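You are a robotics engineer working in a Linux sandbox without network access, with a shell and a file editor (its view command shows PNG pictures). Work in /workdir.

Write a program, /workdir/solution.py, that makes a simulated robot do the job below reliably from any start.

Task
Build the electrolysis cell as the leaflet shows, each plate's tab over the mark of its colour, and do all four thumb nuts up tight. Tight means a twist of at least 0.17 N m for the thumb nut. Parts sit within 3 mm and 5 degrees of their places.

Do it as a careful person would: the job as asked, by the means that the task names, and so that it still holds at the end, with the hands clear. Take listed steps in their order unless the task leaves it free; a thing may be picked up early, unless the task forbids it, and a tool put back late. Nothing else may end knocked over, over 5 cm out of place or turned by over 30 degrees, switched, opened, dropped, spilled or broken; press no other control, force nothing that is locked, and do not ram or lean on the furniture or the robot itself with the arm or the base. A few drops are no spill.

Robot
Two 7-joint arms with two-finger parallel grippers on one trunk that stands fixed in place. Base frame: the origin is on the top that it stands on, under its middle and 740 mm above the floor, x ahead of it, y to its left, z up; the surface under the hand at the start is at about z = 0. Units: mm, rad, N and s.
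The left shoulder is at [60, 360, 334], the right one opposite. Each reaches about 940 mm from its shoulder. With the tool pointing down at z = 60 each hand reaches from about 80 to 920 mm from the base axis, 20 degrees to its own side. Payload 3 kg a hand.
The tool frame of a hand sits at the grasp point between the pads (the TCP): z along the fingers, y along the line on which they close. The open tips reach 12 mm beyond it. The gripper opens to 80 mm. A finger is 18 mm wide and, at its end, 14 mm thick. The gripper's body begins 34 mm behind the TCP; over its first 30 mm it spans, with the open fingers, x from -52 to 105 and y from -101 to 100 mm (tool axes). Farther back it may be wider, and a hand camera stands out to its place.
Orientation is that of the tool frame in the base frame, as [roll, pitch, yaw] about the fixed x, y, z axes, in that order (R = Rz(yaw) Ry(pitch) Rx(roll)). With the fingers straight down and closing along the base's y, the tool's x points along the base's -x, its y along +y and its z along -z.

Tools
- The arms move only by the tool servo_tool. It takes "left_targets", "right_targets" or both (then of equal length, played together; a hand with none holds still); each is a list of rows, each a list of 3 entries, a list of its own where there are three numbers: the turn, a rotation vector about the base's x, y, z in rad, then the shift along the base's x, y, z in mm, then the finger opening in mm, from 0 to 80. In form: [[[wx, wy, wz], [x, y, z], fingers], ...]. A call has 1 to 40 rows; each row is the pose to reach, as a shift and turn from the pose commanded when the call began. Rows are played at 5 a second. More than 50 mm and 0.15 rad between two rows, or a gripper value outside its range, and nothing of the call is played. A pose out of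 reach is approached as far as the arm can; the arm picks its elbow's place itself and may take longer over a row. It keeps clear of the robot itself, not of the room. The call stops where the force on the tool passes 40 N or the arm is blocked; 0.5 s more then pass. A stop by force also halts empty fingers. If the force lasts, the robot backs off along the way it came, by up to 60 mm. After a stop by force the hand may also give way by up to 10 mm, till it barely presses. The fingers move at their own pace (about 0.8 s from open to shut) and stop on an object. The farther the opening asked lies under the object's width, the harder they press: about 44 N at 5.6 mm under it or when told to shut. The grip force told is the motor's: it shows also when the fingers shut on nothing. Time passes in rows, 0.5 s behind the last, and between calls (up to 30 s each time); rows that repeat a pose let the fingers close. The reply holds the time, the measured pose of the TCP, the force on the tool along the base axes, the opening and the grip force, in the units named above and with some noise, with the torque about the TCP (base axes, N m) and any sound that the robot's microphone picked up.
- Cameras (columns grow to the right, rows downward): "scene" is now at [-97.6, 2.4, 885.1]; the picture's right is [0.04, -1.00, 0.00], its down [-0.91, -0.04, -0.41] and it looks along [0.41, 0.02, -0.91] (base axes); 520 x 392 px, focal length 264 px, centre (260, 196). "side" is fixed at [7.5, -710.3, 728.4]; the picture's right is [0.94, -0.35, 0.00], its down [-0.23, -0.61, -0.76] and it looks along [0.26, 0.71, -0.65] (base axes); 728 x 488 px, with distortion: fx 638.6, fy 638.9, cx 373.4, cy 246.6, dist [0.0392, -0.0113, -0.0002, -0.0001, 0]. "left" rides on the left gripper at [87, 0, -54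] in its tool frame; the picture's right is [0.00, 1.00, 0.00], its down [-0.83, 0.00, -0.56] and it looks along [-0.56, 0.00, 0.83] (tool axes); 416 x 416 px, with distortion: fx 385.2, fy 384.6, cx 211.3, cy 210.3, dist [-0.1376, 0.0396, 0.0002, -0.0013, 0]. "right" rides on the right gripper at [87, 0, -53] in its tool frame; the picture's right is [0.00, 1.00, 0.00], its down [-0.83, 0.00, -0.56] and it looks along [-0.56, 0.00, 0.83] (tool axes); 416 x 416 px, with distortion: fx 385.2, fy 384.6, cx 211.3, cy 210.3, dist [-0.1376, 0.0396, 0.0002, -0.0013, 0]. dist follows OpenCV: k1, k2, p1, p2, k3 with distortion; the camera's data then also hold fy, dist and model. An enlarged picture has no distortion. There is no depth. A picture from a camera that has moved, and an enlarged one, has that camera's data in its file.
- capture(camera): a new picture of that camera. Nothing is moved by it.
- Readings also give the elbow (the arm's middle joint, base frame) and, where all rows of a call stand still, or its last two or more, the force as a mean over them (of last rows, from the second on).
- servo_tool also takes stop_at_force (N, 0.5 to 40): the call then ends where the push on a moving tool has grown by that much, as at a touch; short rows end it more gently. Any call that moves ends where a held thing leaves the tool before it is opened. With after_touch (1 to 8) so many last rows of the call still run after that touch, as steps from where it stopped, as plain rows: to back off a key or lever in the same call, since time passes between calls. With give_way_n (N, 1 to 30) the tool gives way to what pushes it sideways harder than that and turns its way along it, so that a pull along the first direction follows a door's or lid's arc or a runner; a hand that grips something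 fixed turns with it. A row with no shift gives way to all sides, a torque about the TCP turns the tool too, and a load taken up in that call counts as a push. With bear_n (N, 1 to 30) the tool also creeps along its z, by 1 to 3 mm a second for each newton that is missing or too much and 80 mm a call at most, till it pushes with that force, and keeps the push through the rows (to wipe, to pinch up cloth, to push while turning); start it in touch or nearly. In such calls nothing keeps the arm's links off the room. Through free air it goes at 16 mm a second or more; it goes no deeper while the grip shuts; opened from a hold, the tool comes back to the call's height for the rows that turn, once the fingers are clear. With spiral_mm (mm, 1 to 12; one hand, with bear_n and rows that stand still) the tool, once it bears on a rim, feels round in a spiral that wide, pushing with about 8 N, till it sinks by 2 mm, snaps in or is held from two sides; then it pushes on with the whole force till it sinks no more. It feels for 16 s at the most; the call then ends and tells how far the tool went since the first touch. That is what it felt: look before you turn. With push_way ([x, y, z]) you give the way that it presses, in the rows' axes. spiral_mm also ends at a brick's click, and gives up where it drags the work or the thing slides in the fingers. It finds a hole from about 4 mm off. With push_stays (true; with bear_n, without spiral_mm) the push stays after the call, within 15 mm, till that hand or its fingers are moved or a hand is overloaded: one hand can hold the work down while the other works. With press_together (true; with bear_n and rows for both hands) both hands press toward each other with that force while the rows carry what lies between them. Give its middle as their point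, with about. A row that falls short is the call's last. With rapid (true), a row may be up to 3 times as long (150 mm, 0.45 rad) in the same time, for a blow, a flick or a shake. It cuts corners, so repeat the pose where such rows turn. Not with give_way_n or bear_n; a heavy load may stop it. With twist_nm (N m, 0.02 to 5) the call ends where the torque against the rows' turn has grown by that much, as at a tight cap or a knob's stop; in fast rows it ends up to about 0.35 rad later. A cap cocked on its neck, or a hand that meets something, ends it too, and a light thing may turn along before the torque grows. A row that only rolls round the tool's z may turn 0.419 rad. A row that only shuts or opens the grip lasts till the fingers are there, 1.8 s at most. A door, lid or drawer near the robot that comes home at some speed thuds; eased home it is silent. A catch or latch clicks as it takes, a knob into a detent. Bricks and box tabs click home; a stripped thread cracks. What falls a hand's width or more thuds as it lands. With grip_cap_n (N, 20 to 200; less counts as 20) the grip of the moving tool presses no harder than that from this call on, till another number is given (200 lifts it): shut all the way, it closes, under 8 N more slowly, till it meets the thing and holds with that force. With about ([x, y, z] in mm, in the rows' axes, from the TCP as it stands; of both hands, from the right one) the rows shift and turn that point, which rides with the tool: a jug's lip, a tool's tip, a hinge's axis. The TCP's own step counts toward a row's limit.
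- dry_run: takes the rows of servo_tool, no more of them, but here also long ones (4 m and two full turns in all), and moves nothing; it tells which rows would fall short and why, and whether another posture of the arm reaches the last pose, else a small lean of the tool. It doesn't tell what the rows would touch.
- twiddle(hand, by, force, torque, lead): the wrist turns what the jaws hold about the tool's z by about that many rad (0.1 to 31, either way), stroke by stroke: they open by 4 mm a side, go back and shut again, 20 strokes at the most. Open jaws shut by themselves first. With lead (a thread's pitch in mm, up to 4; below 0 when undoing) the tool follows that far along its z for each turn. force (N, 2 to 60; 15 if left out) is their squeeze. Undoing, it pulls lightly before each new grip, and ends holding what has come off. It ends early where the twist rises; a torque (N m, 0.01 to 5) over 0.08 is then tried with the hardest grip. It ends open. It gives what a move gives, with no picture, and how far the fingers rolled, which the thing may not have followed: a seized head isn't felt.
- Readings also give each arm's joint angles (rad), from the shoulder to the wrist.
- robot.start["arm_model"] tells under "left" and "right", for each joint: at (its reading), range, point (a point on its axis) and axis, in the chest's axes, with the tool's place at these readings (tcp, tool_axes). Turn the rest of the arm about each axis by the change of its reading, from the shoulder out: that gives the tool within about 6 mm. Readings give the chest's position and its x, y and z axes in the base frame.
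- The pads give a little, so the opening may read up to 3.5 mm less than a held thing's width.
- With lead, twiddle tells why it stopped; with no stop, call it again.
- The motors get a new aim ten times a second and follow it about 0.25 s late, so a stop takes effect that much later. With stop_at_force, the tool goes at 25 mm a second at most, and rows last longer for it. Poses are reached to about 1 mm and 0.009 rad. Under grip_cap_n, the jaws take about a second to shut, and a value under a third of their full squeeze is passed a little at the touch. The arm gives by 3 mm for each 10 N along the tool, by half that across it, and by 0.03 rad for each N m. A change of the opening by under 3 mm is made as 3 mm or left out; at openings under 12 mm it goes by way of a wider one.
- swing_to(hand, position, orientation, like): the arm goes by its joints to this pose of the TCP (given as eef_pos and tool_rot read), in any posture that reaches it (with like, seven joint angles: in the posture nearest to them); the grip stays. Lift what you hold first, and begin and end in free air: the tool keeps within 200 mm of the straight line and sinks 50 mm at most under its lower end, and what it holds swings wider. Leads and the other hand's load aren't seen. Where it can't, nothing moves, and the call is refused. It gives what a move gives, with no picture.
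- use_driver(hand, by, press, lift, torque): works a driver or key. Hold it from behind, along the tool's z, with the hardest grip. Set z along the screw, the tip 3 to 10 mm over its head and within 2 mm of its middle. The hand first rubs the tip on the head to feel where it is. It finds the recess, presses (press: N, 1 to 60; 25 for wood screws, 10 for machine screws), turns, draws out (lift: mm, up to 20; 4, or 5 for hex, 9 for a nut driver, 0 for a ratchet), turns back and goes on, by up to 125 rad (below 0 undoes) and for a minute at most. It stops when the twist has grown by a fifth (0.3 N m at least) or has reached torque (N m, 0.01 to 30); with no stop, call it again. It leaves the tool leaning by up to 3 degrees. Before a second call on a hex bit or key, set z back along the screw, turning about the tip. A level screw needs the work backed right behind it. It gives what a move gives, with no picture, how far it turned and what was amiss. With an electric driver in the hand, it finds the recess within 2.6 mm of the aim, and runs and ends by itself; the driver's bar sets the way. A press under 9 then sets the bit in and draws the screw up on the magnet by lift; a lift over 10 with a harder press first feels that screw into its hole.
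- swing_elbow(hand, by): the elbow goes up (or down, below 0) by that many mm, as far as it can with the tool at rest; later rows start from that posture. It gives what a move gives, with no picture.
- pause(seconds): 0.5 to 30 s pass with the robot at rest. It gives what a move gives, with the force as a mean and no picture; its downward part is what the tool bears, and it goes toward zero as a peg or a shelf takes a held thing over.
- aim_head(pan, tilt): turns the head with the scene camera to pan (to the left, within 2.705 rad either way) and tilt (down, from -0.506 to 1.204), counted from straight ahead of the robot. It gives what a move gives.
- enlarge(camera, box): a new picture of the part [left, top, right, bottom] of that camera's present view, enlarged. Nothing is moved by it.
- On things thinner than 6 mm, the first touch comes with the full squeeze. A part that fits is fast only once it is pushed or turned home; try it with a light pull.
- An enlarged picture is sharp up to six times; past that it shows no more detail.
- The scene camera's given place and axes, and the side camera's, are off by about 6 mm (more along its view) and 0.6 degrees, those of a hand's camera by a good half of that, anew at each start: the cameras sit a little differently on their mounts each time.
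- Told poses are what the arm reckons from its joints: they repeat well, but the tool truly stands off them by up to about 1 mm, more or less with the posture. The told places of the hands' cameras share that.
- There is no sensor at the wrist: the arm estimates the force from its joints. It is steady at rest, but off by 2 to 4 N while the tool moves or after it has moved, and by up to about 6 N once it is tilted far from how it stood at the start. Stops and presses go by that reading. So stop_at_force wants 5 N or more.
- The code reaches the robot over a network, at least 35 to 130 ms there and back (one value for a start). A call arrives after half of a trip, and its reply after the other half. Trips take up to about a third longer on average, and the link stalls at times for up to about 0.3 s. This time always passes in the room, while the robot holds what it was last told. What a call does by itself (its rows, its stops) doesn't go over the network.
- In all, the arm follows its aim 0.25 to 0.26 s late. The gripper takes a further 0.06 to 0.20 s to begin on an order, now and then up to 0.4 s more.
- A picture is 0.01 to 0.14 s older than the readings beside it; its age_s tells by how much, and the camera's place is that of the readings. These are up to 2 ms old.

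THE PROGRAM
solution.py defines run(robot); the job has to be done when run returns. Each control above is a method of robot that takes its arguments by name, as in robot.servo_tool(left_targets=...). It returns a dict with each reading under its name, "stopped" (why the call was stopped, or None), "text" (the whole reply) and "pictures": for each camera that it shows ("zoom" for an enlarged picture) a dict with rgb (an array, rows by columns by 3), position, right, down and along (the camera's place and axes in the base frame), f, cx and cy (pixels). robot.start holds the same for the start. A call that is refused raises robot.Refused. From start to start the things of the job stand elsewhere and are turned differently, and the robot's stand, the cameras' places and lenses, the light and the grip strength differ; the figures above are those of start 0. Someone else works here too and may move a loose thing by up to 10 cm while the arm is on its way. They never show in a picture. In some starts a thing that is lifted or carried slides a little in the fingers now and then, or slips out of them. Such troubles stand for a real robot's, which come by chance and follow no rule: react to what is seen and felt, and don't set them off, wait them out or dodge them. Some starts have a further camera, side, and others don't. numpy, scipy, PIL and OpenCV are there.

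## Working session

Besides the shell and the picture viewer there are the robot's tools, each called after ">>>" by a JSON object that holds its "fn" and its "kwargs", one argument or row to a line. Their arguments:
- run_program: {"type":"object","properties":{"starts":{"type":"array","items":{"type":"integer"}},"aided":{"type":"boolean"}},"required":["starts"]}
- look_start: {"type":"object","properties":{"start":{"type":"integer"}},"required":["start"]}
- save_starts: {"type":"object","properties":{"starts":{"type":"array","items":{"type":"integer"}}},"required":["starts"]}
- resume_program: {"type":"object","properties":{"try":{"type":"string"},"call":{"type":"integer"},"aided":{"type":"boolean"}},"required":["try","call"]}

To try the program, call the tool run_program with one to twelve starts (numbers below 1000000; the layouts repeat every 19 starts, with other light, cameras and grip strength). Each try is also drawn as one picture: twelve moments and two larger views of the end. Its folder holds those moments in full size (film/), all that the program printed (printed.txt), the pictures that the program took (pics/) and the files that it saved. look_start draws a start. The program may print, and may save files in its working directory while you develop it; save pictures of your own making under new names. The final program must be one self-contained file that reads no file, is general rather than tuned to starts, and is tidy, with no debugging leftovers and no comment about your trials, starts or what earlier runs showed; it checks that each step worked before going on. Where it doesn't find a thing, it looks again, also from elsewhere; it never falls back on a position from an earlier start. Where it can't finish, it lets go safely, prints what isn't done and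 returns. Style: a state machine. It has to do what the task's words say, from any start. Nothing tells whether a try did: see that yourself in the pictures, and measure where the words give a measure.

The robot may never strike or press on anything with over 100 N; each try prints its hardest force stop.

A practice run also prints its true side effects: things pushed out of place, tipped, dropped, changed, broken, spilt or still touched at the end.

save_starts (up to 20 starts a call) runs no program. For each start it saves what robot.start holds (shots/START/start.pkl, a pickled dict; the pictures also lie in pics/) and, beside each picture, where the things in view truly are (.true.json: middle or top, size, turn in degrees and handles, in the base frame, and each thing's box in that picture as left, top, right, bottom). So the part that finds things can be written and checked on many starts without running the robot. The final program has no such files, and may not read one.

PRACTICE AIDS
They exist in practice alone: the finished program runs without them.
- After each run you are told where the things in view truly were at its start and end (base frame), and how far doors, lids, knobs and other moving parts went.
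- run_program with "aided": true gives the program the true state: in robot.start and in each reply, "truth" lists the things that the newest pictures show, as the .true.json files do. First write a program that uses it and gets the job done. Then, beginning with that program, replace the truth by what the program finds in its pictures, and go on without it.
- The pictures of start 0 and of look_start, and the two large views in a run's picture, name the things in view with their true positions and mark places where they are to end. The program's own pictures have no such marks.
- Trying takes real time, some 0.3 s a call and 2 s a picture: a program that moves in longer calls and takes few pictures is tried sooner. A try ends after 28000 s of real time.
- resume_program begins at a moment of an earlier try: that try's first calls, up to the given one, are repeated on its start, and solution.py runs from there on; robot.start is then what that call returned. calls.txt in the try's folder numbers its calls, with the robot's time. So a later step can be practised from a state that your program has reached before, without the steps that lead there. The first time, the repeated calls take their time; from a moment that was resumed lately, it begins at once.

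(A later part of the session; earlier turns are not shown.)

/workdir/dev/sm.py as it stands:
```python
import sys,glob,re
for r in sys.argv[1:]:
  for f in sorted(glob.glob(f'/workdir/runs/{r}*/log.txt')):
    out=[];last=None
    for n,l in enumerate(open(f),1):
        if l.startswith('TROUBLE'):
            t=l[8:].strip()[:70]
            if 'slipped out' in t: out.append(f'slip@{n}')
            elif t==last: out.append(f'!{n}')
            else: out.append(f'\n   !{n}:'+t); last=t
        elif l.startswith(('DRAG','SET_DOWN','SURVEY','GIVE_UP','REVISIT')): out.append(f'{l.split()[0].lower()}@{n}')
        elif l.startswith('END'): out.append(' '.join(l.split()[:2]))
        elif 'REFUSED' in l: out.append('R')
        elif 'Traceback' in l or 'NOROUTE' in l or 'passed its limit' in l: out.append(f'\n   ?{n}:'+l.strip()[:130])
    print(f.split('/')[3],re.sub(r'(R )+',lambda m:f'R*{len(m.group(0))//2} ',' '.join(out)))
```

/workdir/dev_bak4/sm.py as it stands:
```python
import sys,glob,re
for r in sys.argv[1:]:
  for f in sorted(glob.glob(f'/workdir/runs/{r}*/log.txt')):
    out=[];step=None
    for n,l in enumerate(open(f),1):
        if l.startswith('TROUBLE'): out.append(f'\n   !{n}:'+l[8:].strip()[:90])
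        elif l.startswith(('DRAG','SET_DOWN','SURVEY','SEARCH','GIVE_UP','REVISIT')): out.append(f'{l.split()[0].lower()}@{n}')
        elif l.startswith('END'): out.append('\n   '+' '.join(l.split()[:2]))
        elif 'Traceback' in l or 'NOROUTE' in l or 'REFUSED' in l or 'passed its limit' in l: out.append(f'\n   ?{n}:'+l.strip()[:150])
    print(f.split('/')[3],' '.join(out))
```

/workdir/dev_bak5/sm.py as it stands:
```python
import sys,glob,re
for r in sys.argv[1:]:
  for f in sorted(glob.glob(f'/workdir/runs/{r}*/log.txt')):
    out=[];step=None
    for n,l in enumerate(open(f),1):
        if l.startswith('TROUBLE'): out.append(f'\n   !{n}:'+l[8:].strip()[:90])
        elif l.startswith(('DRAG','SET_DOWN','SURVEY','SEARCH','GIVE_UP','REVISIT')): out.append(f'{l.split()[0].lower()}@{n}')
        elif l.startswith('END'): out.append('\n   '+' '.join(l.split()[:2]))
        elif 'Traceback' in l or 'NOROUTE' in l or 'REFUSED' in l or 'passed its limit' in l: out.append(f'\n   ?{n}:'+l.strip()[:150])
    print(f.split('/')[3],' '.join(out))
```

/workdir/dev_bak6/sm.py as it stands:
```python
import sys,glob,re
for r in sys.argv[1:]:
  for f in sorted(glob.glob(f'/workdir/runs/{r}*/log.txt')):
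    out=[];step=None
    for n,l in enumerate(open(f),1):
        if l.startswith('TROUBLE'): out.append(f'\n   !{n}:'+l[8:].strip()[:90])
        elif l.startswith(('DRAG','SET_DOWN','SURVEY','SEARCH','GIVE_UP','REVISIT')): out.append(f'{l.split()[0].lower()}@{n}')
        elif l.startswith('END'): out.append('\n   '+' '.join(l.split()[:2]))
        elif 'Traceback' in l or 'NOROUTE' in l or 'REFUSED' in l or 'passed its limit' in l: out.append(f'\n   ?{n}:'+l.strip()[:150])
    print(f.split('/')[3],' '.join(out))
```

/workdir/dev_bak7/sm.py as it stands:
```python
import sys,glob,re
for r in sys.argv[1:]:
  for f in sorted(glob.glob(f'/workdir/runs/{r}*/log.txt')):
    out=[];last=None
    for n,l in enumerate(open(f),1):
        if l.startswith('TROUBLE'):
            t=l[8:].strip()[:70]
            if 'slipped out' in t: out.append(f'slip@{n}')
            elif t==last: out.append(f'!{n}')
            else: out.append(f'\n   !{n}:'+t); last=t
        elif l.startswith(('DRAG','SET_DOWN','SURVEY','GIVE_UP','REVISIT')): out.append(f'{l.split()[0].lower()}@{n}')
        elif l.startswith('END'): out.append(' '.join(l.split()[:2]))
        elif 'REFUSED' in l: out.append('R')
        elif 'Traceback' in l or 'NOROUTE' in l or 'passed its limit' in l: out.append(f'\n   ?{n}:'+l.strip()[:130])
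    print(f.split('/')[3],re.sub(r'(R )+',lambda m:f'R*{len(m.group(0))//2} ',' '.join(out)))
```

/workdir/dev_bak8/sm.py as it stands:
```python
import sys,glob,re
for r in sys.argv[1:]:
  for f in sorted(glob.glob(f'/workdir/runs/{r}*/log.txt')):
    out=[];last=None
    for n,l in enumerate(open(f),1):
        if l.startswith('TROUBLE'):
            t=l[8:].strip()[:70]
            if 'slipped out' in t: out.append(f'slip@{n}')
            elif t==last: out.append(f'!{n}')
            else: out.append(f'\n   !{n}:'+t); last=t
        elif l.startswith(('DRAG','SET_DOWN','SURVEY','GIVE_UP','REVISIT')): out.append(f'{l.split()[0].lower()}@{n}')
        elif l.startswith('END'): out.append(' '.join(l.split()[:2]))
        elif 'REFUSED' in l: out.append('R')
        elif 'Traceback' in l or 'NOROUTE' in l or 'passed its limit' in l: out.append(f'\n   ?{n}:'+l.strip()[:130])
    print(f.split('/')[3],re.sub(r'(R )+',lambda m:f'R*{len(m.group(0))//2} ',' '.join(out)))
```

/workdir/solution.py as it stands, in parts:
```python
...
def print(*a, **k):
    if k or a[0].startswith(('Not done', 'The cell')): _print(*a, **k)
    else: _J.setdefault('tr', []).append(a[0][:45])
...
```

>>> {"fn": "resume_program", "kwargs": {
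  "try": "044_start89",
  "call": 116,
  "aided": true
}}

```text
start 89: the program ran to its end; ended at 239 s after 51 calls; force stops 0; side effects: none; picture: runs/048_start89/film.png
truly, at the start (base frame, mm): cell base middle [195.0, -36.0, 40.0], turned -122.0 degrees; cell gasket middle [277.0, 350.0, 20.0], turned -90.0 degrees; anode plate middle [366.0, 208.0, 20.0], turned -81.0 degrees; membrane frame middle [385.0, 353.0, 18.0], turned -87.0 degrees; cathode plate middle [261.0, 221.0, 20.0], turned -96.0 degrees; cell gasket middle [452.0, 187.0, 20.0], turned -96.0 degrees; top cell block middle [500.0, -453.0, 9.0], turned 1.0 degrees; clamp bar middle [398.0, -177.0, 8.0], turned -90.0 degrees; clamp bar middle [409.0, -304.0, 18.0], turned -94.0 degrees; thumb nut middle [393.0, -109.0, 8.0], turned 112.0 degrees; thumb nut middle [462.0, -67.0, 8.0], turned -139.0 degrees; thumb nut middle [484.0, -197.0, 12.0], turned 46.0 degrees; thumb nut middle [106.0, -201.0, 8.0], turned 52.0 degrees; leaflet middle [619.0, 6.0, 133.0], turned -92.0 degrees
truly, at the end (base frame, mm): cell base middle [195.0, -36.0, 40.0], turned -122.0 degrees; cell gasket middle [277.0, 350.0, 20.0], turned -90.0 degrees; anode plate middle [201.0, -26.0, 35.0], turned -122.0 degrees; membrane frame middle [195.0, -36.0, 38.0], turned -122.0 degrees; cathode plate middle [261.0, 221.0, 20.0], turned -96.0 degrees; cell gasket middle [195.0, -35.0, 32.0], turned -122.0 degrees; clamp bar middle [398.0, -177.0, 8.0], turned -90.0 degrees; clamp bar middle [409.0, -304.0, 18.0], turned -94.0 degrees; thumb nut middle [393.0, -109.0, 8.0], turned 112.0 degrees; thumb nut middle [462.0, -67.0, 8.0], turned -139.0 degrees; thumb nut middle [484.0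, -197.0, 12.0], turned 46.0 degrees; thumb nut middle [106.0, -201.0, 8.0], turned 52.0 degrees; leaflet middle [619.0, 6.0, 133.0], turned -92.0 degrees
Not done: cathode plate not on; gasket not on; top block not on; clamp bar not on; clamp bar not on; thumb nut not on; thumb nut not on; thumb nut not on; thumb nut not on; thumb nuts not all tight
```

```bash
cd /workdir/dev; grep "locate memb\|search memb\|plan \|bear_n\|TROUBLE" ../runs/048_start89/log.txt | cut -c1-220 | head -40; python3 sm.py 048
```

```text
   plan right (360.2 346.1 33.7 y-120 t180) c9.9 w0.0 o0  [-24.   -1.3   0. ] part (382.6 347.3 18.1 y93 t23) held None cpu2
    locate membrane frame (385.9 353.3 17.3 y93 t24) 0.83  err[ 0.9  0.3 -0.7] tt24
    locate membrane frame (385.5 352.7 19.3 y93 t24) 0.76  err[ 0.5 -0.3  1.3] tt24
   plan right (363.7 352.0 33.7 y-120 t180) c8.4 w0.0 o0  [-24.   -1.4   0. ] part (386.1 353.3 18.3 y93 t24) held None cpu6
  #12 194.7 servo r {'bear_n': 8.0, 'push_way': [0.0, 0.0, -1.0], 'stop_at_force': 22.0} [341.5 352.7  33.8] y-120 t1 w 0.0 g 0.9 F [3.4, 1.8, 6.5] Mz 0.03  
    locate membrane frame (376.6 355.9 19.3 y93 t1) 0.79  err[ 1.6  0.9 -0.7] tt0
   plan right (376.5 355.7 23.7 y-87 t180) c1.0 w56.0 o66   part (376.5 355.7 19.7 y93 t0) held None cpu1
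    locate membrane frame (376.0 355.3 20.1 y93 t1) 0.84  err[1.  0.3 0.1] tt0
    locate membrane frame (376.3 355.4 20.1 y93 t0) 0.79  err[1.3 0.4 0.1] tt0
   plan right (376.3 355.7 23.7 y-87 t180) c-0.5 w56.0 o66   part (376.3 355.7 19.7 y93 t0) held None cpu2
   plan right (194.8 -36.8 49.3 y-122 t179) c0.9 w56.0 o0   part (376.3 355.7 19.7 y93 t0) held (-0.9 -0.1 2.9 y180 t179) cpu0
   plan right (195.2 -36.7 49.3 y-122 t179) c-1.1 w56.0 o0   part (376.3 355.7 19.7 y93 t0) held (-0.6 -0.1 2.7 y180 t179) cpu1
048_start89 drag@15 END 238.8
```

```bash
cd /workdir/dev; cat m0_head.py m4_sight.py; cat build.sh
```

```text
"""Builds the electrolysis cell: five sheets, the top block, two clamp bars and four thumb nuts.

The head camera finds things roughly. The hand cameras, calibrated on the cell's coloured marks,
fit edge models of the parts before each grip, in the grip, and after each part is put on.
Lengths are in mm, angles in rad; a pose is a 4 x 4 matrix in the base frame.
"""
import copy
import heapq
import itertools
import math
from dataclasses import dataclass, field, replace
from enum import Enum, auto

import cv2
import numpy as np
from scipy.spatial.transform import Rotation

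HANDS = ("left", "right")
OTHER = {"left": "right", "right": "left"}


class Trouble(Exception):
    """A step did not work out; the state machine decides what to try next."""


class Refusal(Trouble):
    """The robot refused a call and did not move."""


class HeldBack(Trouble):
    """The robot ended a move short of its goal, to keep clear of itself."""


# ---------------------------------------------------------------- poses

def pose(shift=(0, 0, 0), turn=(0, 0, 0)):
    """The pose with this position and rotation vector."""
    T = np.eye(4)
    T[:3, :3] = Rotation.from_rotvec(np.array(turn, float)).as_matrix()
    T[:3, 3] = shift
    return T


def flat(x, y, z, yaw):
    return pose((x, y, z), (0, 0, yaw))


def moved(T, shift):
    """T shifted along the base axes."""
    return pose(shift) @ T


def inverse(T):
    return np.linalg.inv(T)


def carry(T, points):
    return np.asarray(points, float) @ T[:3, :3].T + T[:3, 3]


def turn_of(R):
    return Rotation.from_matrix(R[:3, :3]).as_rotvec()


def euler_of(T):
    """Roll, pitch and yaw."""
    return [math.atan2(T[2, 1], T[2, 2]), math.atan2(-T[2, 0], math.hypot(T[0, 0], T[1, 0])), yaw_of(T)]


def yaw_of(T):
    return math.atan2(T[1, 0], T[0, 0])


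def tilt_of(T):
    return math.acos(min(1.0, abs(T[2, 2])))


def apart(A, B):
    """The distance and the angle between two poses."""
    return np.linalg.norm(A[:3, 3] - B[:3, 3]), np.linalg.norm(turn_of(A @ inverse(B)))


def between(A, B, share):
    T = pose(turn=share * turn_of(B @ inverse(A))) @ A
    T[:3, 3] = A[:3, 3] + share * (B[:3, 3] - A[:3, 3])
    return T


DOWN = pose(turn=(math.pi, 0, 0))
HALF_TURN = pose(turn=(0, 0, math.pi))



# ---------------------------------------------------------------- seeing

WAYS = 8
UNKNOWN = 0.4
FREE = (50, 50, 20, 0.6, 0.6, 0.6)
STANDING = (50, 50, 4, 0.004, 0.004, 0.6)
LEVEL = (50, 50, 0.1, 0.001, 0.001, 0.6)
SQUASH = 0.06       # how much narrower a gasket may be between the fingers


def ramp(value, low, high):
    return np.clip((value - low) / (high - low), 0, 1)


def colours(rgb):
    """How well each pixel fits each colour, in the order PLAIN, RED, YELLOW, BLUE, DARK, TINT."""
    light = np.log(np.maximum(rgb, 0) + 10)
    a, b = light[..., 0] - light[..., 1], light[..., 1] - light[..., 2]
    return np.stack([0 * a, ramp(a - 0.4 * np.maximum(b, 0), 0.2, 0.5), ramp(b - abs(a), 0.06, 0.26),
                     ramp(-a - b, 0.4, 0.8), ramp(-light.max(-1), -4.4, -3.95), ramp(-a - b, -0.01, 0.11)], -1)


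class Camera:
    """What is learnt about a camera: how it sits on its mount, and how it shows the table's grey."""

    def __init__(self):
        self.mount, self.grey = np.eye(4), None


def told_pose(picture):
    T = pose(picture["position"])
    T[:3, :3] = Rotation.from_matrix(np.array([picture[axis] for axis in ("right", "down", "along")]).T).as_matrix()
    return T


class View:
    """Pictures from one place, joined into one without distortion or colour cast."""

    def __init__(self, camera, pictures, blocks=(), focal=None, told=None):
        first = pictures[0]
        self.camera, self.blocks, self.focal = camera, list(blocks), focal or first["f"]
        self.told = told_pose(first) if told is None else told
        spans = [(np.array([(0, 0), p["rgb"].shape[1::-1]]) - (p["cx"], p["cy"])) * self.focal / p["f"] for p in pictures]
        margin = 10 if "dist" in first else 0
        self.centre = margin - np.min(spans, (0, 1)) - 0.5
        size = tuple(int(n) for n in np.max(spans, (0, 1)) + self.centre + margin + 1)
        wanted = np.array([[self.focal, 0, self.centre[0]], [0, self.focal, self.centre[1]], [0, 0, 1]])
        total, weights = 0, 0
        for p in pictures:
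            lens = np.array([[p["f"], 0, p["cx"] - 0.5], [0, p.get("fy", p["f"]), p["cy"] - 0.5], [0, 0, 1]])
            u, v = cv2.initUndistortRectifyMap(lens, np.array(p.get("dist", np.zeros(5)), float), None, wanted,
                                               size, cv2.CV_32FC1)
            rows, columns = p["rgb"].shape[:2]
            weight = np.clip(np.minimum.reduce([u, v, columns - 1 - u, rows - 1 - v]), 0, 40)[..., None]
            total += weight * cv2.remap(p["rgb"].astype(np.float32), u, v, cv2.INTER_CUBIC, None, cv2.BORDER_REPLICATE)
            weights += weight
        self.known = np.pad(weights[1:-1, 1:-1, 0] > 1.5, 1)
        rgb = cv2.GaussianBlur(total / np.maximum(weights, 1e-3), (0, 0), 0.6)
        if camera.grey is None:
            pixels = rgb[::3, ::3][self.known[::3, ::3]]
            camera.grey = np.median(pixels[pixels.sum(1) > np.percentile(pixels.sum(1), 40)], 0)
        self.rgb = rgb * np.float32(160 / camera.grey)
        self.grain = 0.8 + float(np.median(np.linalg.norm(self.rgb[2::3, ::3] - self.rgb[:-2:3, ::3], axis=2)))
        self.layers = {}

    @property
    def pose(self):
        return self.told @ self.camera.mount

    @property
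    def eye(self):
        return self.pose[:3, 3]

    def without(self, blocks):
        """The same view, blind where these boxes are."""
        view = copy.copy(self)
        view.blocks, view.layers = self.blocks + list(blocks), {}
        return view

    def project(self, points):
        T = self.pose
        seen = (points - T[:3, 3]) @ T[:3, :3]
        return seen[..., :2] / np.maximum(seen[..., 2:], 1.0) * self.focal + self.centre

    def shows(self, points, blocks=()):
        column, row = np.round(self.project(points)).astype(int).T
        rows, columns = self.known.shape
        inside = self.known[np.clip(row, 0, rows - 1), np.clip(column, 0, columns - 1)]
        return inside & ~hidden(self.eye, points, self.blocks + list(blocks))

    def maps(self, shrink):
        """The picture, shrunk, as layers: edges by their way, then colours, then their absence."""
        if shrink not in self.layers:
            rows, columns = np.array(self.known.shape) // shrink
            small, known = (cv2.resize(np.float32(image[:rows * shrink, :columns * shrink]), (columns, rows),
                                       interpolation=cv2.INTER_AREA) for image in (self.rgb, self.known))
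            light = np.log(np.maximum(small, 0) + 25)
            dx, dy = cv2.Sobel(light, -1, 1, 0, scale=0.125), cv2.Sobel(light, -1, 0, 1, scale=0.125)
            straight, slanted = (cv2.GaussianBlur(t.sum(2), (0, 0), 0.7) for t in (dx * dx - dy * dy, 2 * dx * dy))
            layers = []
            for angle in np.arange(WAYS) * math.tau / WAYS:
                edge = np.sqrt(np.maximum(0, straight * math.cos(angle) + slanted * math.sin(angle) -
                                          0.5 * np.hypot(straight, slanted)))
                layers.append(edge / (edge + 0.015))
            tints = list(np.moveaxis(colours(small), -1, 0))
            layers = np.array(layers + tints + [1 - tint for tint in tints], np.float32)
            pixels = (np.stack(np.meshgrid(range(columns), range(rows)), -1) + 0.5) * shrink - 0.5
            far = carry(self.pose, 2000 * np.dstack([(pixels - self.centre) / self.focal, np.ones((rows, columns))]))
            blind = (known < 1) | hidden(self.eye, far.reshape(-1, 3), self.blocks).reshape(rows, columns)
            blind[[0, -1]] = blind[:, [0, -1]] = True
            layers[:, cv2.dilate(np.uint8(blind), None) > 0] = UNKNOWN
            self.layers[shrink] = layers
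        return self.layers[shrink]


def grid(centre, reach, step):
    """Points on a level grid around the centre."""
    reach = np.broadcast_to(reach, 2)
    x, y = np.meshgrid(*(np.arange(-(r // step), r // step + 1) * step for r in reach))
    return np.c_[x.ravel(), y.ravel(), np.zeros(x.size)] + centre


def scan(shape, view, turned, places, cell=2.5):
    """How well the shape, turned like this, fits the view at each of the places."""
    middle = places.mean(0)
    shrink = max(1, round(cell * view.focal / np.linalg.norm(middle - view.eye)))
    layers = view.maps(shrink)
    R, camera = turned[:3, :3], view.pose
    points, tangents, _, _, weights = shape.edges((view.eye - middle) @ R)
    picked = np.flatnonzero(weights == 1)
    picked = picked[::max(1, len(picked) // 40)]
    points, tangents = points[picked] @ R.T, tangents[picked] @ R.T
    along = view.project(middle + points + tangents) - view.project(middle + points)
    layer = np.round(np.arctan2(along[:, 0], -along[:, 1]) * WAYS / math.pi).astype(int) % WAYS
    colour = shape.spots[:, 3].astype(int)
    layer = np.r_[layer, WAYS + np.where(colour > 0, colour, TINT + 1 - colour)]
    shares = np.r_[np.full(len(points), 1 / len(points)), np.full(len(colour), 1 / max(1, len(colour)))]
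    offsets = np.float32(np.r_[points, shape.spots[:, :3] @ R.T] @ camera[:3, :3])
    origins = np.float32((places - camera[:3, 3]) @ camera[:3, :3])
    scale = np.float32(view.focal / shrink) / np.maximum(origins[:, None, 2] + offsets[:, 2], 1)
    column, row = (np.clip((origins[:, None, k] + offsets[:, k]) * scale + float(view.centre[k] + 0.5) / shrink,
                           0, layers.shape[2 - k] - 1).astype(np.int32) for k in (0, 1))
    return layers[layer, row, column] @ np.float32(shares / shares.sum())


def match(shape, T, view, reach, blocks=()):
    """Finds the shape's edges within reach pixels: points, their normals, offsets, weights, qualities."""
    points, tangents, outward, colour, weights = shape.edges(carry(inverse(T), view.eye))
    shown = view.shows(carry(T, points), blocks)
    if not shown.any():
        return np.zeros((0, 3)), np.zeros((0, 2)), np.zeros(0), np.zeros(0), np.zeros(0)
    points, tangents, outward, colour, weights = (a[shown] for a in (points, tangents, outward, colour, weights))
    at = view.project(carry(T, points))
    along = view.project(carry(T, points + tangents)) - at
    length = np.linalg.norm(along, axis=1, keepdims=True) + 1e-9
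    normal = along[:, ::-1] * (1, -1) / length
    normal *= np.where(((view.project(carry(T, points + outward)) - at) * normal).sum(1) < 0, -1, 1)[:, None]
    steps = np.arange(-2 * math.ceil(reach) - 5, 2 * math.ceil(reach) + 6) / 2
    profile = 0
    for k in (-1, -0.5, 0, 0.5, 1):
        line = at + k * along * np.clip(1.0, 1.2 / length, 3 / length)
        samples = np.float32(line[:, None] + steps[:, None] * normal[:, None])
        profile += cv2.remap(view.rgb, samples[..., 0], samples[..., 1], cv2.INTER_LINEAR) / 5
    step = np.linalg.norm(profile[:, 2:] - profile[:, :-2], axis=2)
    before, here, after = step[:, 3:-5], step[:, 4:-4], step[:, 5:-3]
    tint = np.take_along_axis(colours(profile), colour.astype(int)[:, None, None], 2)[..., 0]
    gate = np.where(colour[:, None] == PLAIN, 1, 0.3 + 0.7 * ramp(tint[:, :-10] - tint[:, 10:], 0, 0.5))
    quality = ((here >= before) & (here > after)) * gate * here ** 2 / (here ** 2 + view.grain ** 2)
    steps = steps[5:-5]
    best = (quality * here ** 0.3 * np.exp(-0.7 * (steps / reach) ** 2)).argmax(1)
    before, here, after, quality = (a[np.arange(len(best)), best] for a in (before, here, after, quality))
    offset = steps[best] + np.clip(0.25 * (before - after) / np.minimum(before - 2 * here + after, -1e-6), -0.5, 0.5)
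    return points, normal, offset, weights, quality


def twist_between(A, B):
    step = inverse(A) @ B
    return np.r_[step[:3, 3], turn_of(step)]


def fit(shape, start, views, slack=FREE, reach=6.0, blocks=(), calibrate=False):
    """The pose near start that lays the shape's edges on those in the views, and how well it does.

    slack: how far it may stray from start, along and about its own axes. With calibrate, the
    camera's place on its mount is fitted too.
    """
    T, camera = start.copy(), views[0].camera
    stiffness = 1 / np.r_[slack, (4, 4, 4, 0.015, 0.015, 0.015)] ** 2
    count = 12 if calibrate else 6
    for share in (1, 0.8, 0.55, 0.35, 0.2, 0.1, 0, 0):
        rows, misses, trusts, spreads = [], [], [], []
        for view in views:
            pixels = max(1.5, share * reach * view.focal / np.linalg.norm(view.eye - T[:3, 3]))
            points, normal, offset, weights, quality = match(shape, T, view, pixels, blocks)
            relative = inverse(view.pose) @ T
            seen = carry(relative, points)
            pull = np.c_[normal, -(normal * seen[:, :2]).sum(1) / seen[:, 2]] * view.focal / seen[:, 2:]
            own = pull @ relative[:3, :3]
            rows.append(np.c_[own, np.cross(points, own), -pull, -np.cross(seen, pull)][:, :count])
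            misses.append(offset)
            trusts.append(weights * quality)
            spreads.append(np.full(len(offset), 0.35 * pixels))
        rows, misses, trusts, spreads = (np.concatenate(a) for a in (rows, misses, trusts, spreads))
        strayed = np.r_[twist_between(start, T), twist_between(np.eye(4), camera.mount)]
        change = np.zeros(count)
        for _ in range(4):
            weighted = rows.T * trusts / (spreads ** 2 + (misses - rows @ change) ** 2) / 3
            change = np.linalg.solve(weighted @ rows + np.diag(stiffness[:count]),
                                     weighted @ misses - (stiffness * strayed)[:count])
        T = T @ pose(change[:3], change[3:6])
        if calibrate:
            camera.mount = camera.mount @ pose(change[6:9], change[9:])
    return T, agreement(shape, T, views, blocks)


def agreement(shape, T, views, blocks=()):
    """From 0 to 1: how well the views bear out the shape's edges and colours at this pose."""
    edges, spots = np.array([0.0, 12.0]), np.array([1.0, 3.0])
    for view in views:
        _, _, offset, weights, quality = match(shape, T, view, 2.0, blocks)
        edges += (weights * quality / (1 + offset ** 4)).sum(), weights.sum()
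        points = carry(T, shape.spots[:, :3])
        shown = view.shows(points, blocks)
        column, row = np.round(view.project(points[shown])).astype(int).T
        colour = shape.spots[shown, 3].astype(int)
        tint = colours(view.rgb[row, column])[np.arange(len(colour)), abs(colour)]
        spots += np.where(colour > 0, tint, 1 - tint).sum(), len(colour)
    return edges[0] / edges[1] * (ramp(spots[0] / spots[1], 0.2, 0.8) if len(shape.spots) else 1)


class NutCloseUp:
    """A view's surroundings of a place, as cues to how a nut lies there: brass, a dark bore, a smooth face."""
    SIZE, SCALE, PLAY = 104, 2.0, 14     # pixels, pixels to a mm, pixels
    RING = np.array([(math.cos(a), math.sin(a), 0) for a in np.arange(24) * math.tau / 24])

    def __init__(self, view, place):
        self.view, self.place = view, place
        self.depth = (place - view.eye) @ view.pose[:3, 2]
        self.zoom = self.SCALE * self.depth / view.focal
        self.corner = view.project(place) - self.SIZE / 2 / self.zoom
        pixels = np.float32(np.stack(np.meshgrid(range(self.SIZE), range(self.SIZE)), -1) / self.zoom + self.corner)
        rgb = cv2.remap(view.rgb, pixels, None, cv2.INTER_LINEAR)
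        shown = view.shows(self.places_at(pixels.reshape(-1, 2))).reshape(self.SIZE, self.SIZE)
        light = np.log(np.maximum(rgb, 0) + 6)
        brass = ramp(light[..., :2].mean(2) - light[..., 2] - 0.5 * abs(light[..., 0] - light[..., 1] - 0.2), 0.25, 0.55)
        brass, light = np.maximum(brass, colours(rgb)[..., YELLOW]), light[..., 1]
        around = cv2.medianBlur(np.uint8(40 * light), 25) / 40
        bore = cv2.morphologyEx(ramp(around - light, 0.1, 0.6), cv2.MORPH_OPEN, np.ones((4, 4)))
        slope = np.hypot(cv2.Sobel(light, -1, 1, 0, scale=0.125), cv2.Sobel(light, -1, 0, 1, scale=0.125))
        cues = (np.maximum(brass, 0.5 * bore) - 0.5, 2 * (bore - 0.3), 0.5 * (0.3 - ramp(slope, 0.015, 0.06)))
        self.cues = np.float32(np.dstack(cues) * shown[..., None])

    def places_at(self, pixels):
        view = self.view
        return carry(view.pose, self.depth * np.c_[(pixels - view.centre) / view.focal, np.ones(len(pixels))])

    def drawing(self, T):
        """Where the cues should show for a nut at T."""
        def fill(layer, shade, *rings):
            points = np.concatenate([radius * self.RING + (0, 0, z) for radius, z in rings])
            outline = cv2.convexHull(np.int32((self.view.project(carry(T, points)) - self.corner) * self.zoom * 16))
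            cv2.fillConvexPoly(layer, outline, shade, cv2.LINE_AA, 4)

        body, bore, face = layers = np.zeros((3, self.SIZE, self.SIZE), np.uint8)
        fill(body, 255, (11.2, -2.5), (11.2, 7.2))
        fill(body, 255, (6.1, -2.5), (6.1, -7.2))
        height = carry(inverse(T), self.view.eye)[2]
        if height > 7.5:
            fill(face, 255, (9.5, 7.5))
            fill(face, 0, (4.7, 7.5))
        if abs(height) > 7.5:
            fill(bore, 255, (2.8, math.copysign(7.5, height)))
        return np.float32(np.dstack(layers)) / 255

    def likeness(self, T):
        return float((self.drawing(T) * self.cues).sum())

    def shifted(self, turned):
        """The nut, turned like this and moved across the view to where it fits best, and its likeness."""
        inner = slice(self.PLAY, -self.PLAY)
        scores = cv2.matchTemplate(self.cues, self.drawing(moved(turned, self.place))[inner, inner], cv2.TM_CCORR)
        _, best, _, at = cv2.minMaxLoc(scores)
        pixel = self.corner + (np.array([at]) - self.PLAY + self.SIZE / 2) / self.zoom
        return moved(turned, self.places_at(pixel)[0]), best


def nut_pose(view, guess, turns, doubt):
    """The pose and score of the nut near the guess, turned as guessed or about like one of the turns."""
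    close_up, slack = NutCloseUp(view, guess[:3, 3]), (doubt, doubt, doubt, 0.03, 0.03, 0.01)
    likeliest = sorted(map(close_up.shifted, turns), key=lambda found: -found[1])[:4]
    starts = [guess] + [moved(T, (T[:3, 3] - view.eye) * k * doubt / close_up.depth) for T, _ in likeliest for k in (-1, 0, 1)]
    T, _ = max((fit(NUT, start, [view], slack, 2.0) for start in starts),
               key=lambda found: close_up.likeness(found[0]) + 600 * found[1])
    return fit(NUT, T, [view], slack, 1.0)


def attitudes(shape):
    """The ways in which a thing may lie: flat first, then leaning."""
    if shape is NUT:
        leans = itertools.product(np.arange(24) * math.tau / 24, (0.35, 0.84, math.pi / 2))
        return [pose(), DOWN] + [flat(0, 0, 0, yaw) @ pose(turn=(lean, 0, 0)) for yaw, lean in leans]
    if shape is BAR:
        turns = [(0, 0.2, 0), (0, -0.2, 0), (0.6, 0, 0), (-0.6, 0, 0), (math.pi / 2, 0, 0)]
    elif shape.fixture:
        turns = []
    else:
        turns = [(0.42, 0, 0), (-0.42, 0, 0), (0, 0.3, 0), (0, -0.3, 0)]
    return [pose()] + [pose(turn=turn) for turn in turns]


def yaws_of(shape, around, spread, step):
    if not shape.turns:
        return np.array([around])
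    count = int(min(spread, math.pi / shape.turns) / step)
    return around + np.arange(-count, count + 1) * step


def locate(shape, views, guess, reach, spread, heights=None):
    """The best pose within reach of the guess, turned from it by no more than spread, and its score."""
    places = np.concatenate([grid((*guess[:2, 3], z), reach, 3.0 if reach < 40 else 4.0)
                             for z in heights or [guess[2, 3]]])
    if shape is NUT:
        scores = sum(scan(shape, view, pose(), places) for view in views)
        return nut_pose(views[0], pose(places[scores.argmax()]), attitudes(shape), 9)
    slack = STANDING if shape.fixture else FREE
    fits = []
    for lean in attitudes(shape):
        yaws = yaws_of(shape, yaw_of(guess), spread, 0.03 if shape.fixture else 0.1)
        turns = [flat(0, 0, 0, yaw) @ lean for yaw in yaws]
        scores = np.array([sum(scan(shape, view, turned, places) for view in views) for turned in turns])
        turn, place = np.unravel_index(scores.argmax(), scores.shape)
        fits.append(fit(shape, moved(turns[turn], places[place]), views, slack))
    T, _ = max(fits, key=lambda found: found[1] - 0.02 * (1 - found[0][2, 2]) - 0.03 * tilt_of(found[0]))
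    return fit(shape, T, views, slack, reach=2.0)


def search(shape, view, places, count, spread=math.pi):
    """Poses and scores of the likeliest things of this shape among the places, the best first."""
    yaws = yaws_of(shape, 0.0, spread, 0.2 if spread > 1 else 0.04)
    strips = np.array_split(places, 1 + len(places) // 2500)
    scores = np.array([np.concatenate([scan(shape, view, flat(0, 0, 0, yaw), strip, 3.5) for strip in strips])
                       for yaw in yaws])
    best, found = scores.max(0), []
    for _ in range(count):
        place = best.argmax()
        found.append(locate(shape, [view], flat(*places[place], yaws[scores[:, place].argmax()]), 12, min(0.3, spread / 4)))
        best[np.linalg.norm(places - places[place], axis=1) < 22] = 0
    found.sort(key=lambda entry: -entry[1])
    return [entry for n, entry in enumerate(found) if all(apart(entry[0], T)[0] > 12 for T, _ in found[:n])]


def best_fit(shape, starts, views, slack, reach, blocks=()):
    """The best of the fits from several starting poses."""
    T, _ = max((fit(shape, start, views, slack, reach, blocks) for start in starts), key=lambda found: found[1])
    return fit(shape, T, views, slack, 1.0, blocks)


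def part_in_fingers(shape, view, tool, held):
    """The pose and score of a part that was at held in the tool's frame, and may have slid or swung since."""
    closing = abs(held[1, :3])
    looks = [shape] + [shape.squashed(SQUASH * closing[:2] ** 2)] * (shape is GASKET)
    slack = (*(3 - 2 * closing), *(0.04 + 0.06 * closing))
    starts = [tool @ pose((x, 0, z)) @ held for x in (-6, -3, 0, 3, 6) for z in (-3, 0, 3)]
    found = max((best_fit(look, starts, [view], slack, 2.5) for look in looks),
                key=lambda entry: entry[1] - 0.05 * min(4, apart(entry[0], tool @ held)[0]))
    if found[1] < 0.42:
        starts = [tool @ pose((0, 0, 4), (0, n / 10, 0)) @ pose((0, 0, -4)) @ held for n in range(-9, 10)]
        swung = best_fit(shape, starts, [view], slack, 2.5)
        found = swung if swung[1] > found[1] + 0.12 else found
    if found[1] < 0.3:
        found = max(found, locate(shape, [view], tool @ held, 24, 0.2), key=lambda entry: entry[1])
    return found


def nut_in_fingers(view, tool, held):
    """The same for a nut, which may have turned about the line on which the fingers close."""
    upright = moved(tool, -tool[:3, 3]) @ DOWN
    return nut_pose(view, tool @ held, [upright @ pose(turn=(0, n * math.tau / 60, 0)) for n in range(60)], 2)
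#!/bin/bash
cd /workdir/dev; cat m0_head.py m1_body.py m2_arms.py m3_shapes.py m4_sight.py m5_plan.py m6_world.py m7_job.py "$@" > ../solution.py; python3 -m pyflakes ../solution.py 2>/dev/null; python3 -m py_compile ../solution.py && wc -l ../solution.py
```

```bash
cd /workdir/dev; ./build.sh; cd ..; python3 - <<'E'
import ast,re,collections
s=open('solution.py').read(); t=ast.parse(s)
words=collections.Counter(re.findall(r'[A-Za-z_]\w*',s))
defs=set()
for n in ast.walk(t):
    if isinstance(n,(ast.FunctionDef,ast.ClassDef)): defs.add(n.name)
    if isinstance(n,ast.Name) and isinstance(n.ctx,ast.Store): defs.add(n.id)
    if isinstance(n,ast.Attribute) and isinstance(n.ctx,ast.Store): defs.add(n.attr)
    if isinstance(n,ast.arg): defs.add(n.arg)
print([d for d in defs if words[d]<2 and d.upper() not in words or (words[d]<2 and d.isupper())])
print([(i+1,len(l)) for i,l in enumerate(s.split('\n')) if len(l)>125])
print(re.findall(r'\n\n\n\n+',s).__len__())
# unused args / locals
for f in ast.walk(t):
    if isinstance(f,ast.FunctionDef):
        used={n.id for n in ast.walk(f) if isinstance(n,ast.Name) and isinstance(n.ctx,ast.Load)}
        names=[a.arg for a in f.args.args]+[n.id for n in ast.walk(f) if isinstance(n,ast.Name) and isinstance(n.ctx,ast.Store)]
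        u=[a for a in names if a not in used and a not in('_','self')]
        if u: print(f.name,u)
E
grep -n -i "trial\|start [0-9]\|debug\|earlier run\|truth\|open(" solution.py
```

```text
2459 ../solution.py
['HALF_TURN']
[(321, 128), (1136, 127), (1439, 128), (1522, 131)]
0
placing_cost ['q']
```

```bash
cd /workdir/dev; grep -n HALF_TURN *.py | cut -c1-100; awk 'length>120{print FILENAME":"FNR": "length}' m[0-7]_*.py | wc -l; awk 'length>120{print FILENAME":"FNR":"$0}' m[0-7]_*.py
```

```text
m0_head.py:90:HALF_TURN = pose(turn=(0, 0, math.pi))
16
m1_body.py:230:            clear = (self.clearance(hand, sweep) > 0) & (sweep[:, 6] > JOINT_LOW[6] + 0.4) & (sweep[:, 6] < JOINT_HIGH[6] - 0.4)
m2_arms.py:83:        rows = [[[0, 0, -angle * n / count], [0, 0, -sink * n / count], self.opening[hand]] for n in range(1, count + 1)]
m4_sight.py:45:        spans = [(np.array([(0, 0), p["rgb"].shape[1::-1]]) - (p["cx"], p["cy"])) * self.focal / p["f"] for p in pictures]
m4_sight.py:247:        brass = ramp(light[..., :2].mean(2) - light[..., 2] - 0.5 * abs(light[..., 0] - light[..., 1] - 0.2), 0.25, 0.55)
m4_sight.py:293:    starts = [guess] + [moved(T, (T[:3, 3] - view.eye) * k * doubt / close_up.depth) for T, _ in likeliest for k in (-1, 0, 1)]
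m4_sight.py:348:        found.append(locate(shape, [view], flat(*places[place], yaws[scores[:, place].argmax()]), 12, min(0.3, spread / 4)))
m5_plan.py:216:                for pitch, offset in itertools.product([p for p in PITCHES if abs(p - square) > 0.05] + [square], hold.offsets):
m5_plan.py:257:        return self.cheapest([replace(grip, hand=hand) for grip in grips for hand in HANDS], LOW_LOOK, placing_cost, like)
m5_plan.py:263:            for point, n in itertools.product(carry(level, shape.half * np.c_[points, np.ones(len(points))]), range(12)):
m5_plan.py:264:                tool = flat(*point, n * math.tau / 12) @ DOWN @ pose(turn=(0, lean, 0)) @ pose((9 * np.sign(lean), 0, -TIP))
m5_plan.py:266:                cost = DETOUR + 0.03 * math.dist(point[:2], T[:2, 3]) + 0.1 * (tool[2, 3] - T[2, 3] - TIP) + 5 * abs(lean)
m5_plan.py:299:                ways.append((2 * length + math.dist(T[:3, 3] + shift, TABLE_MIDDLE) + 20 * depth + 100 * self.tried(shift), shift))
m5_plan.py:304:        """How to press on a part with shut fingers and drag it to where it can be gripped, or just anywhere; or None."""
m6_world.py:169:                found = self.candidates(shape, view, table_places(12, 5 if shape in (BAR, NUT) else 7), len(missing), taken)
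m6_world.py:225:        T, score = locate(part.shape, [self.masked(view, rivals) if reach > 30 else view], part.pose, reach, spread, heights)
m7_job.py:392:        stopped = self.arms.slide(self.hand, moved(self.arms.aim[self.hand], (0, 0, 8)), step=0.7, stop_at_force=PUSH - 1)
```

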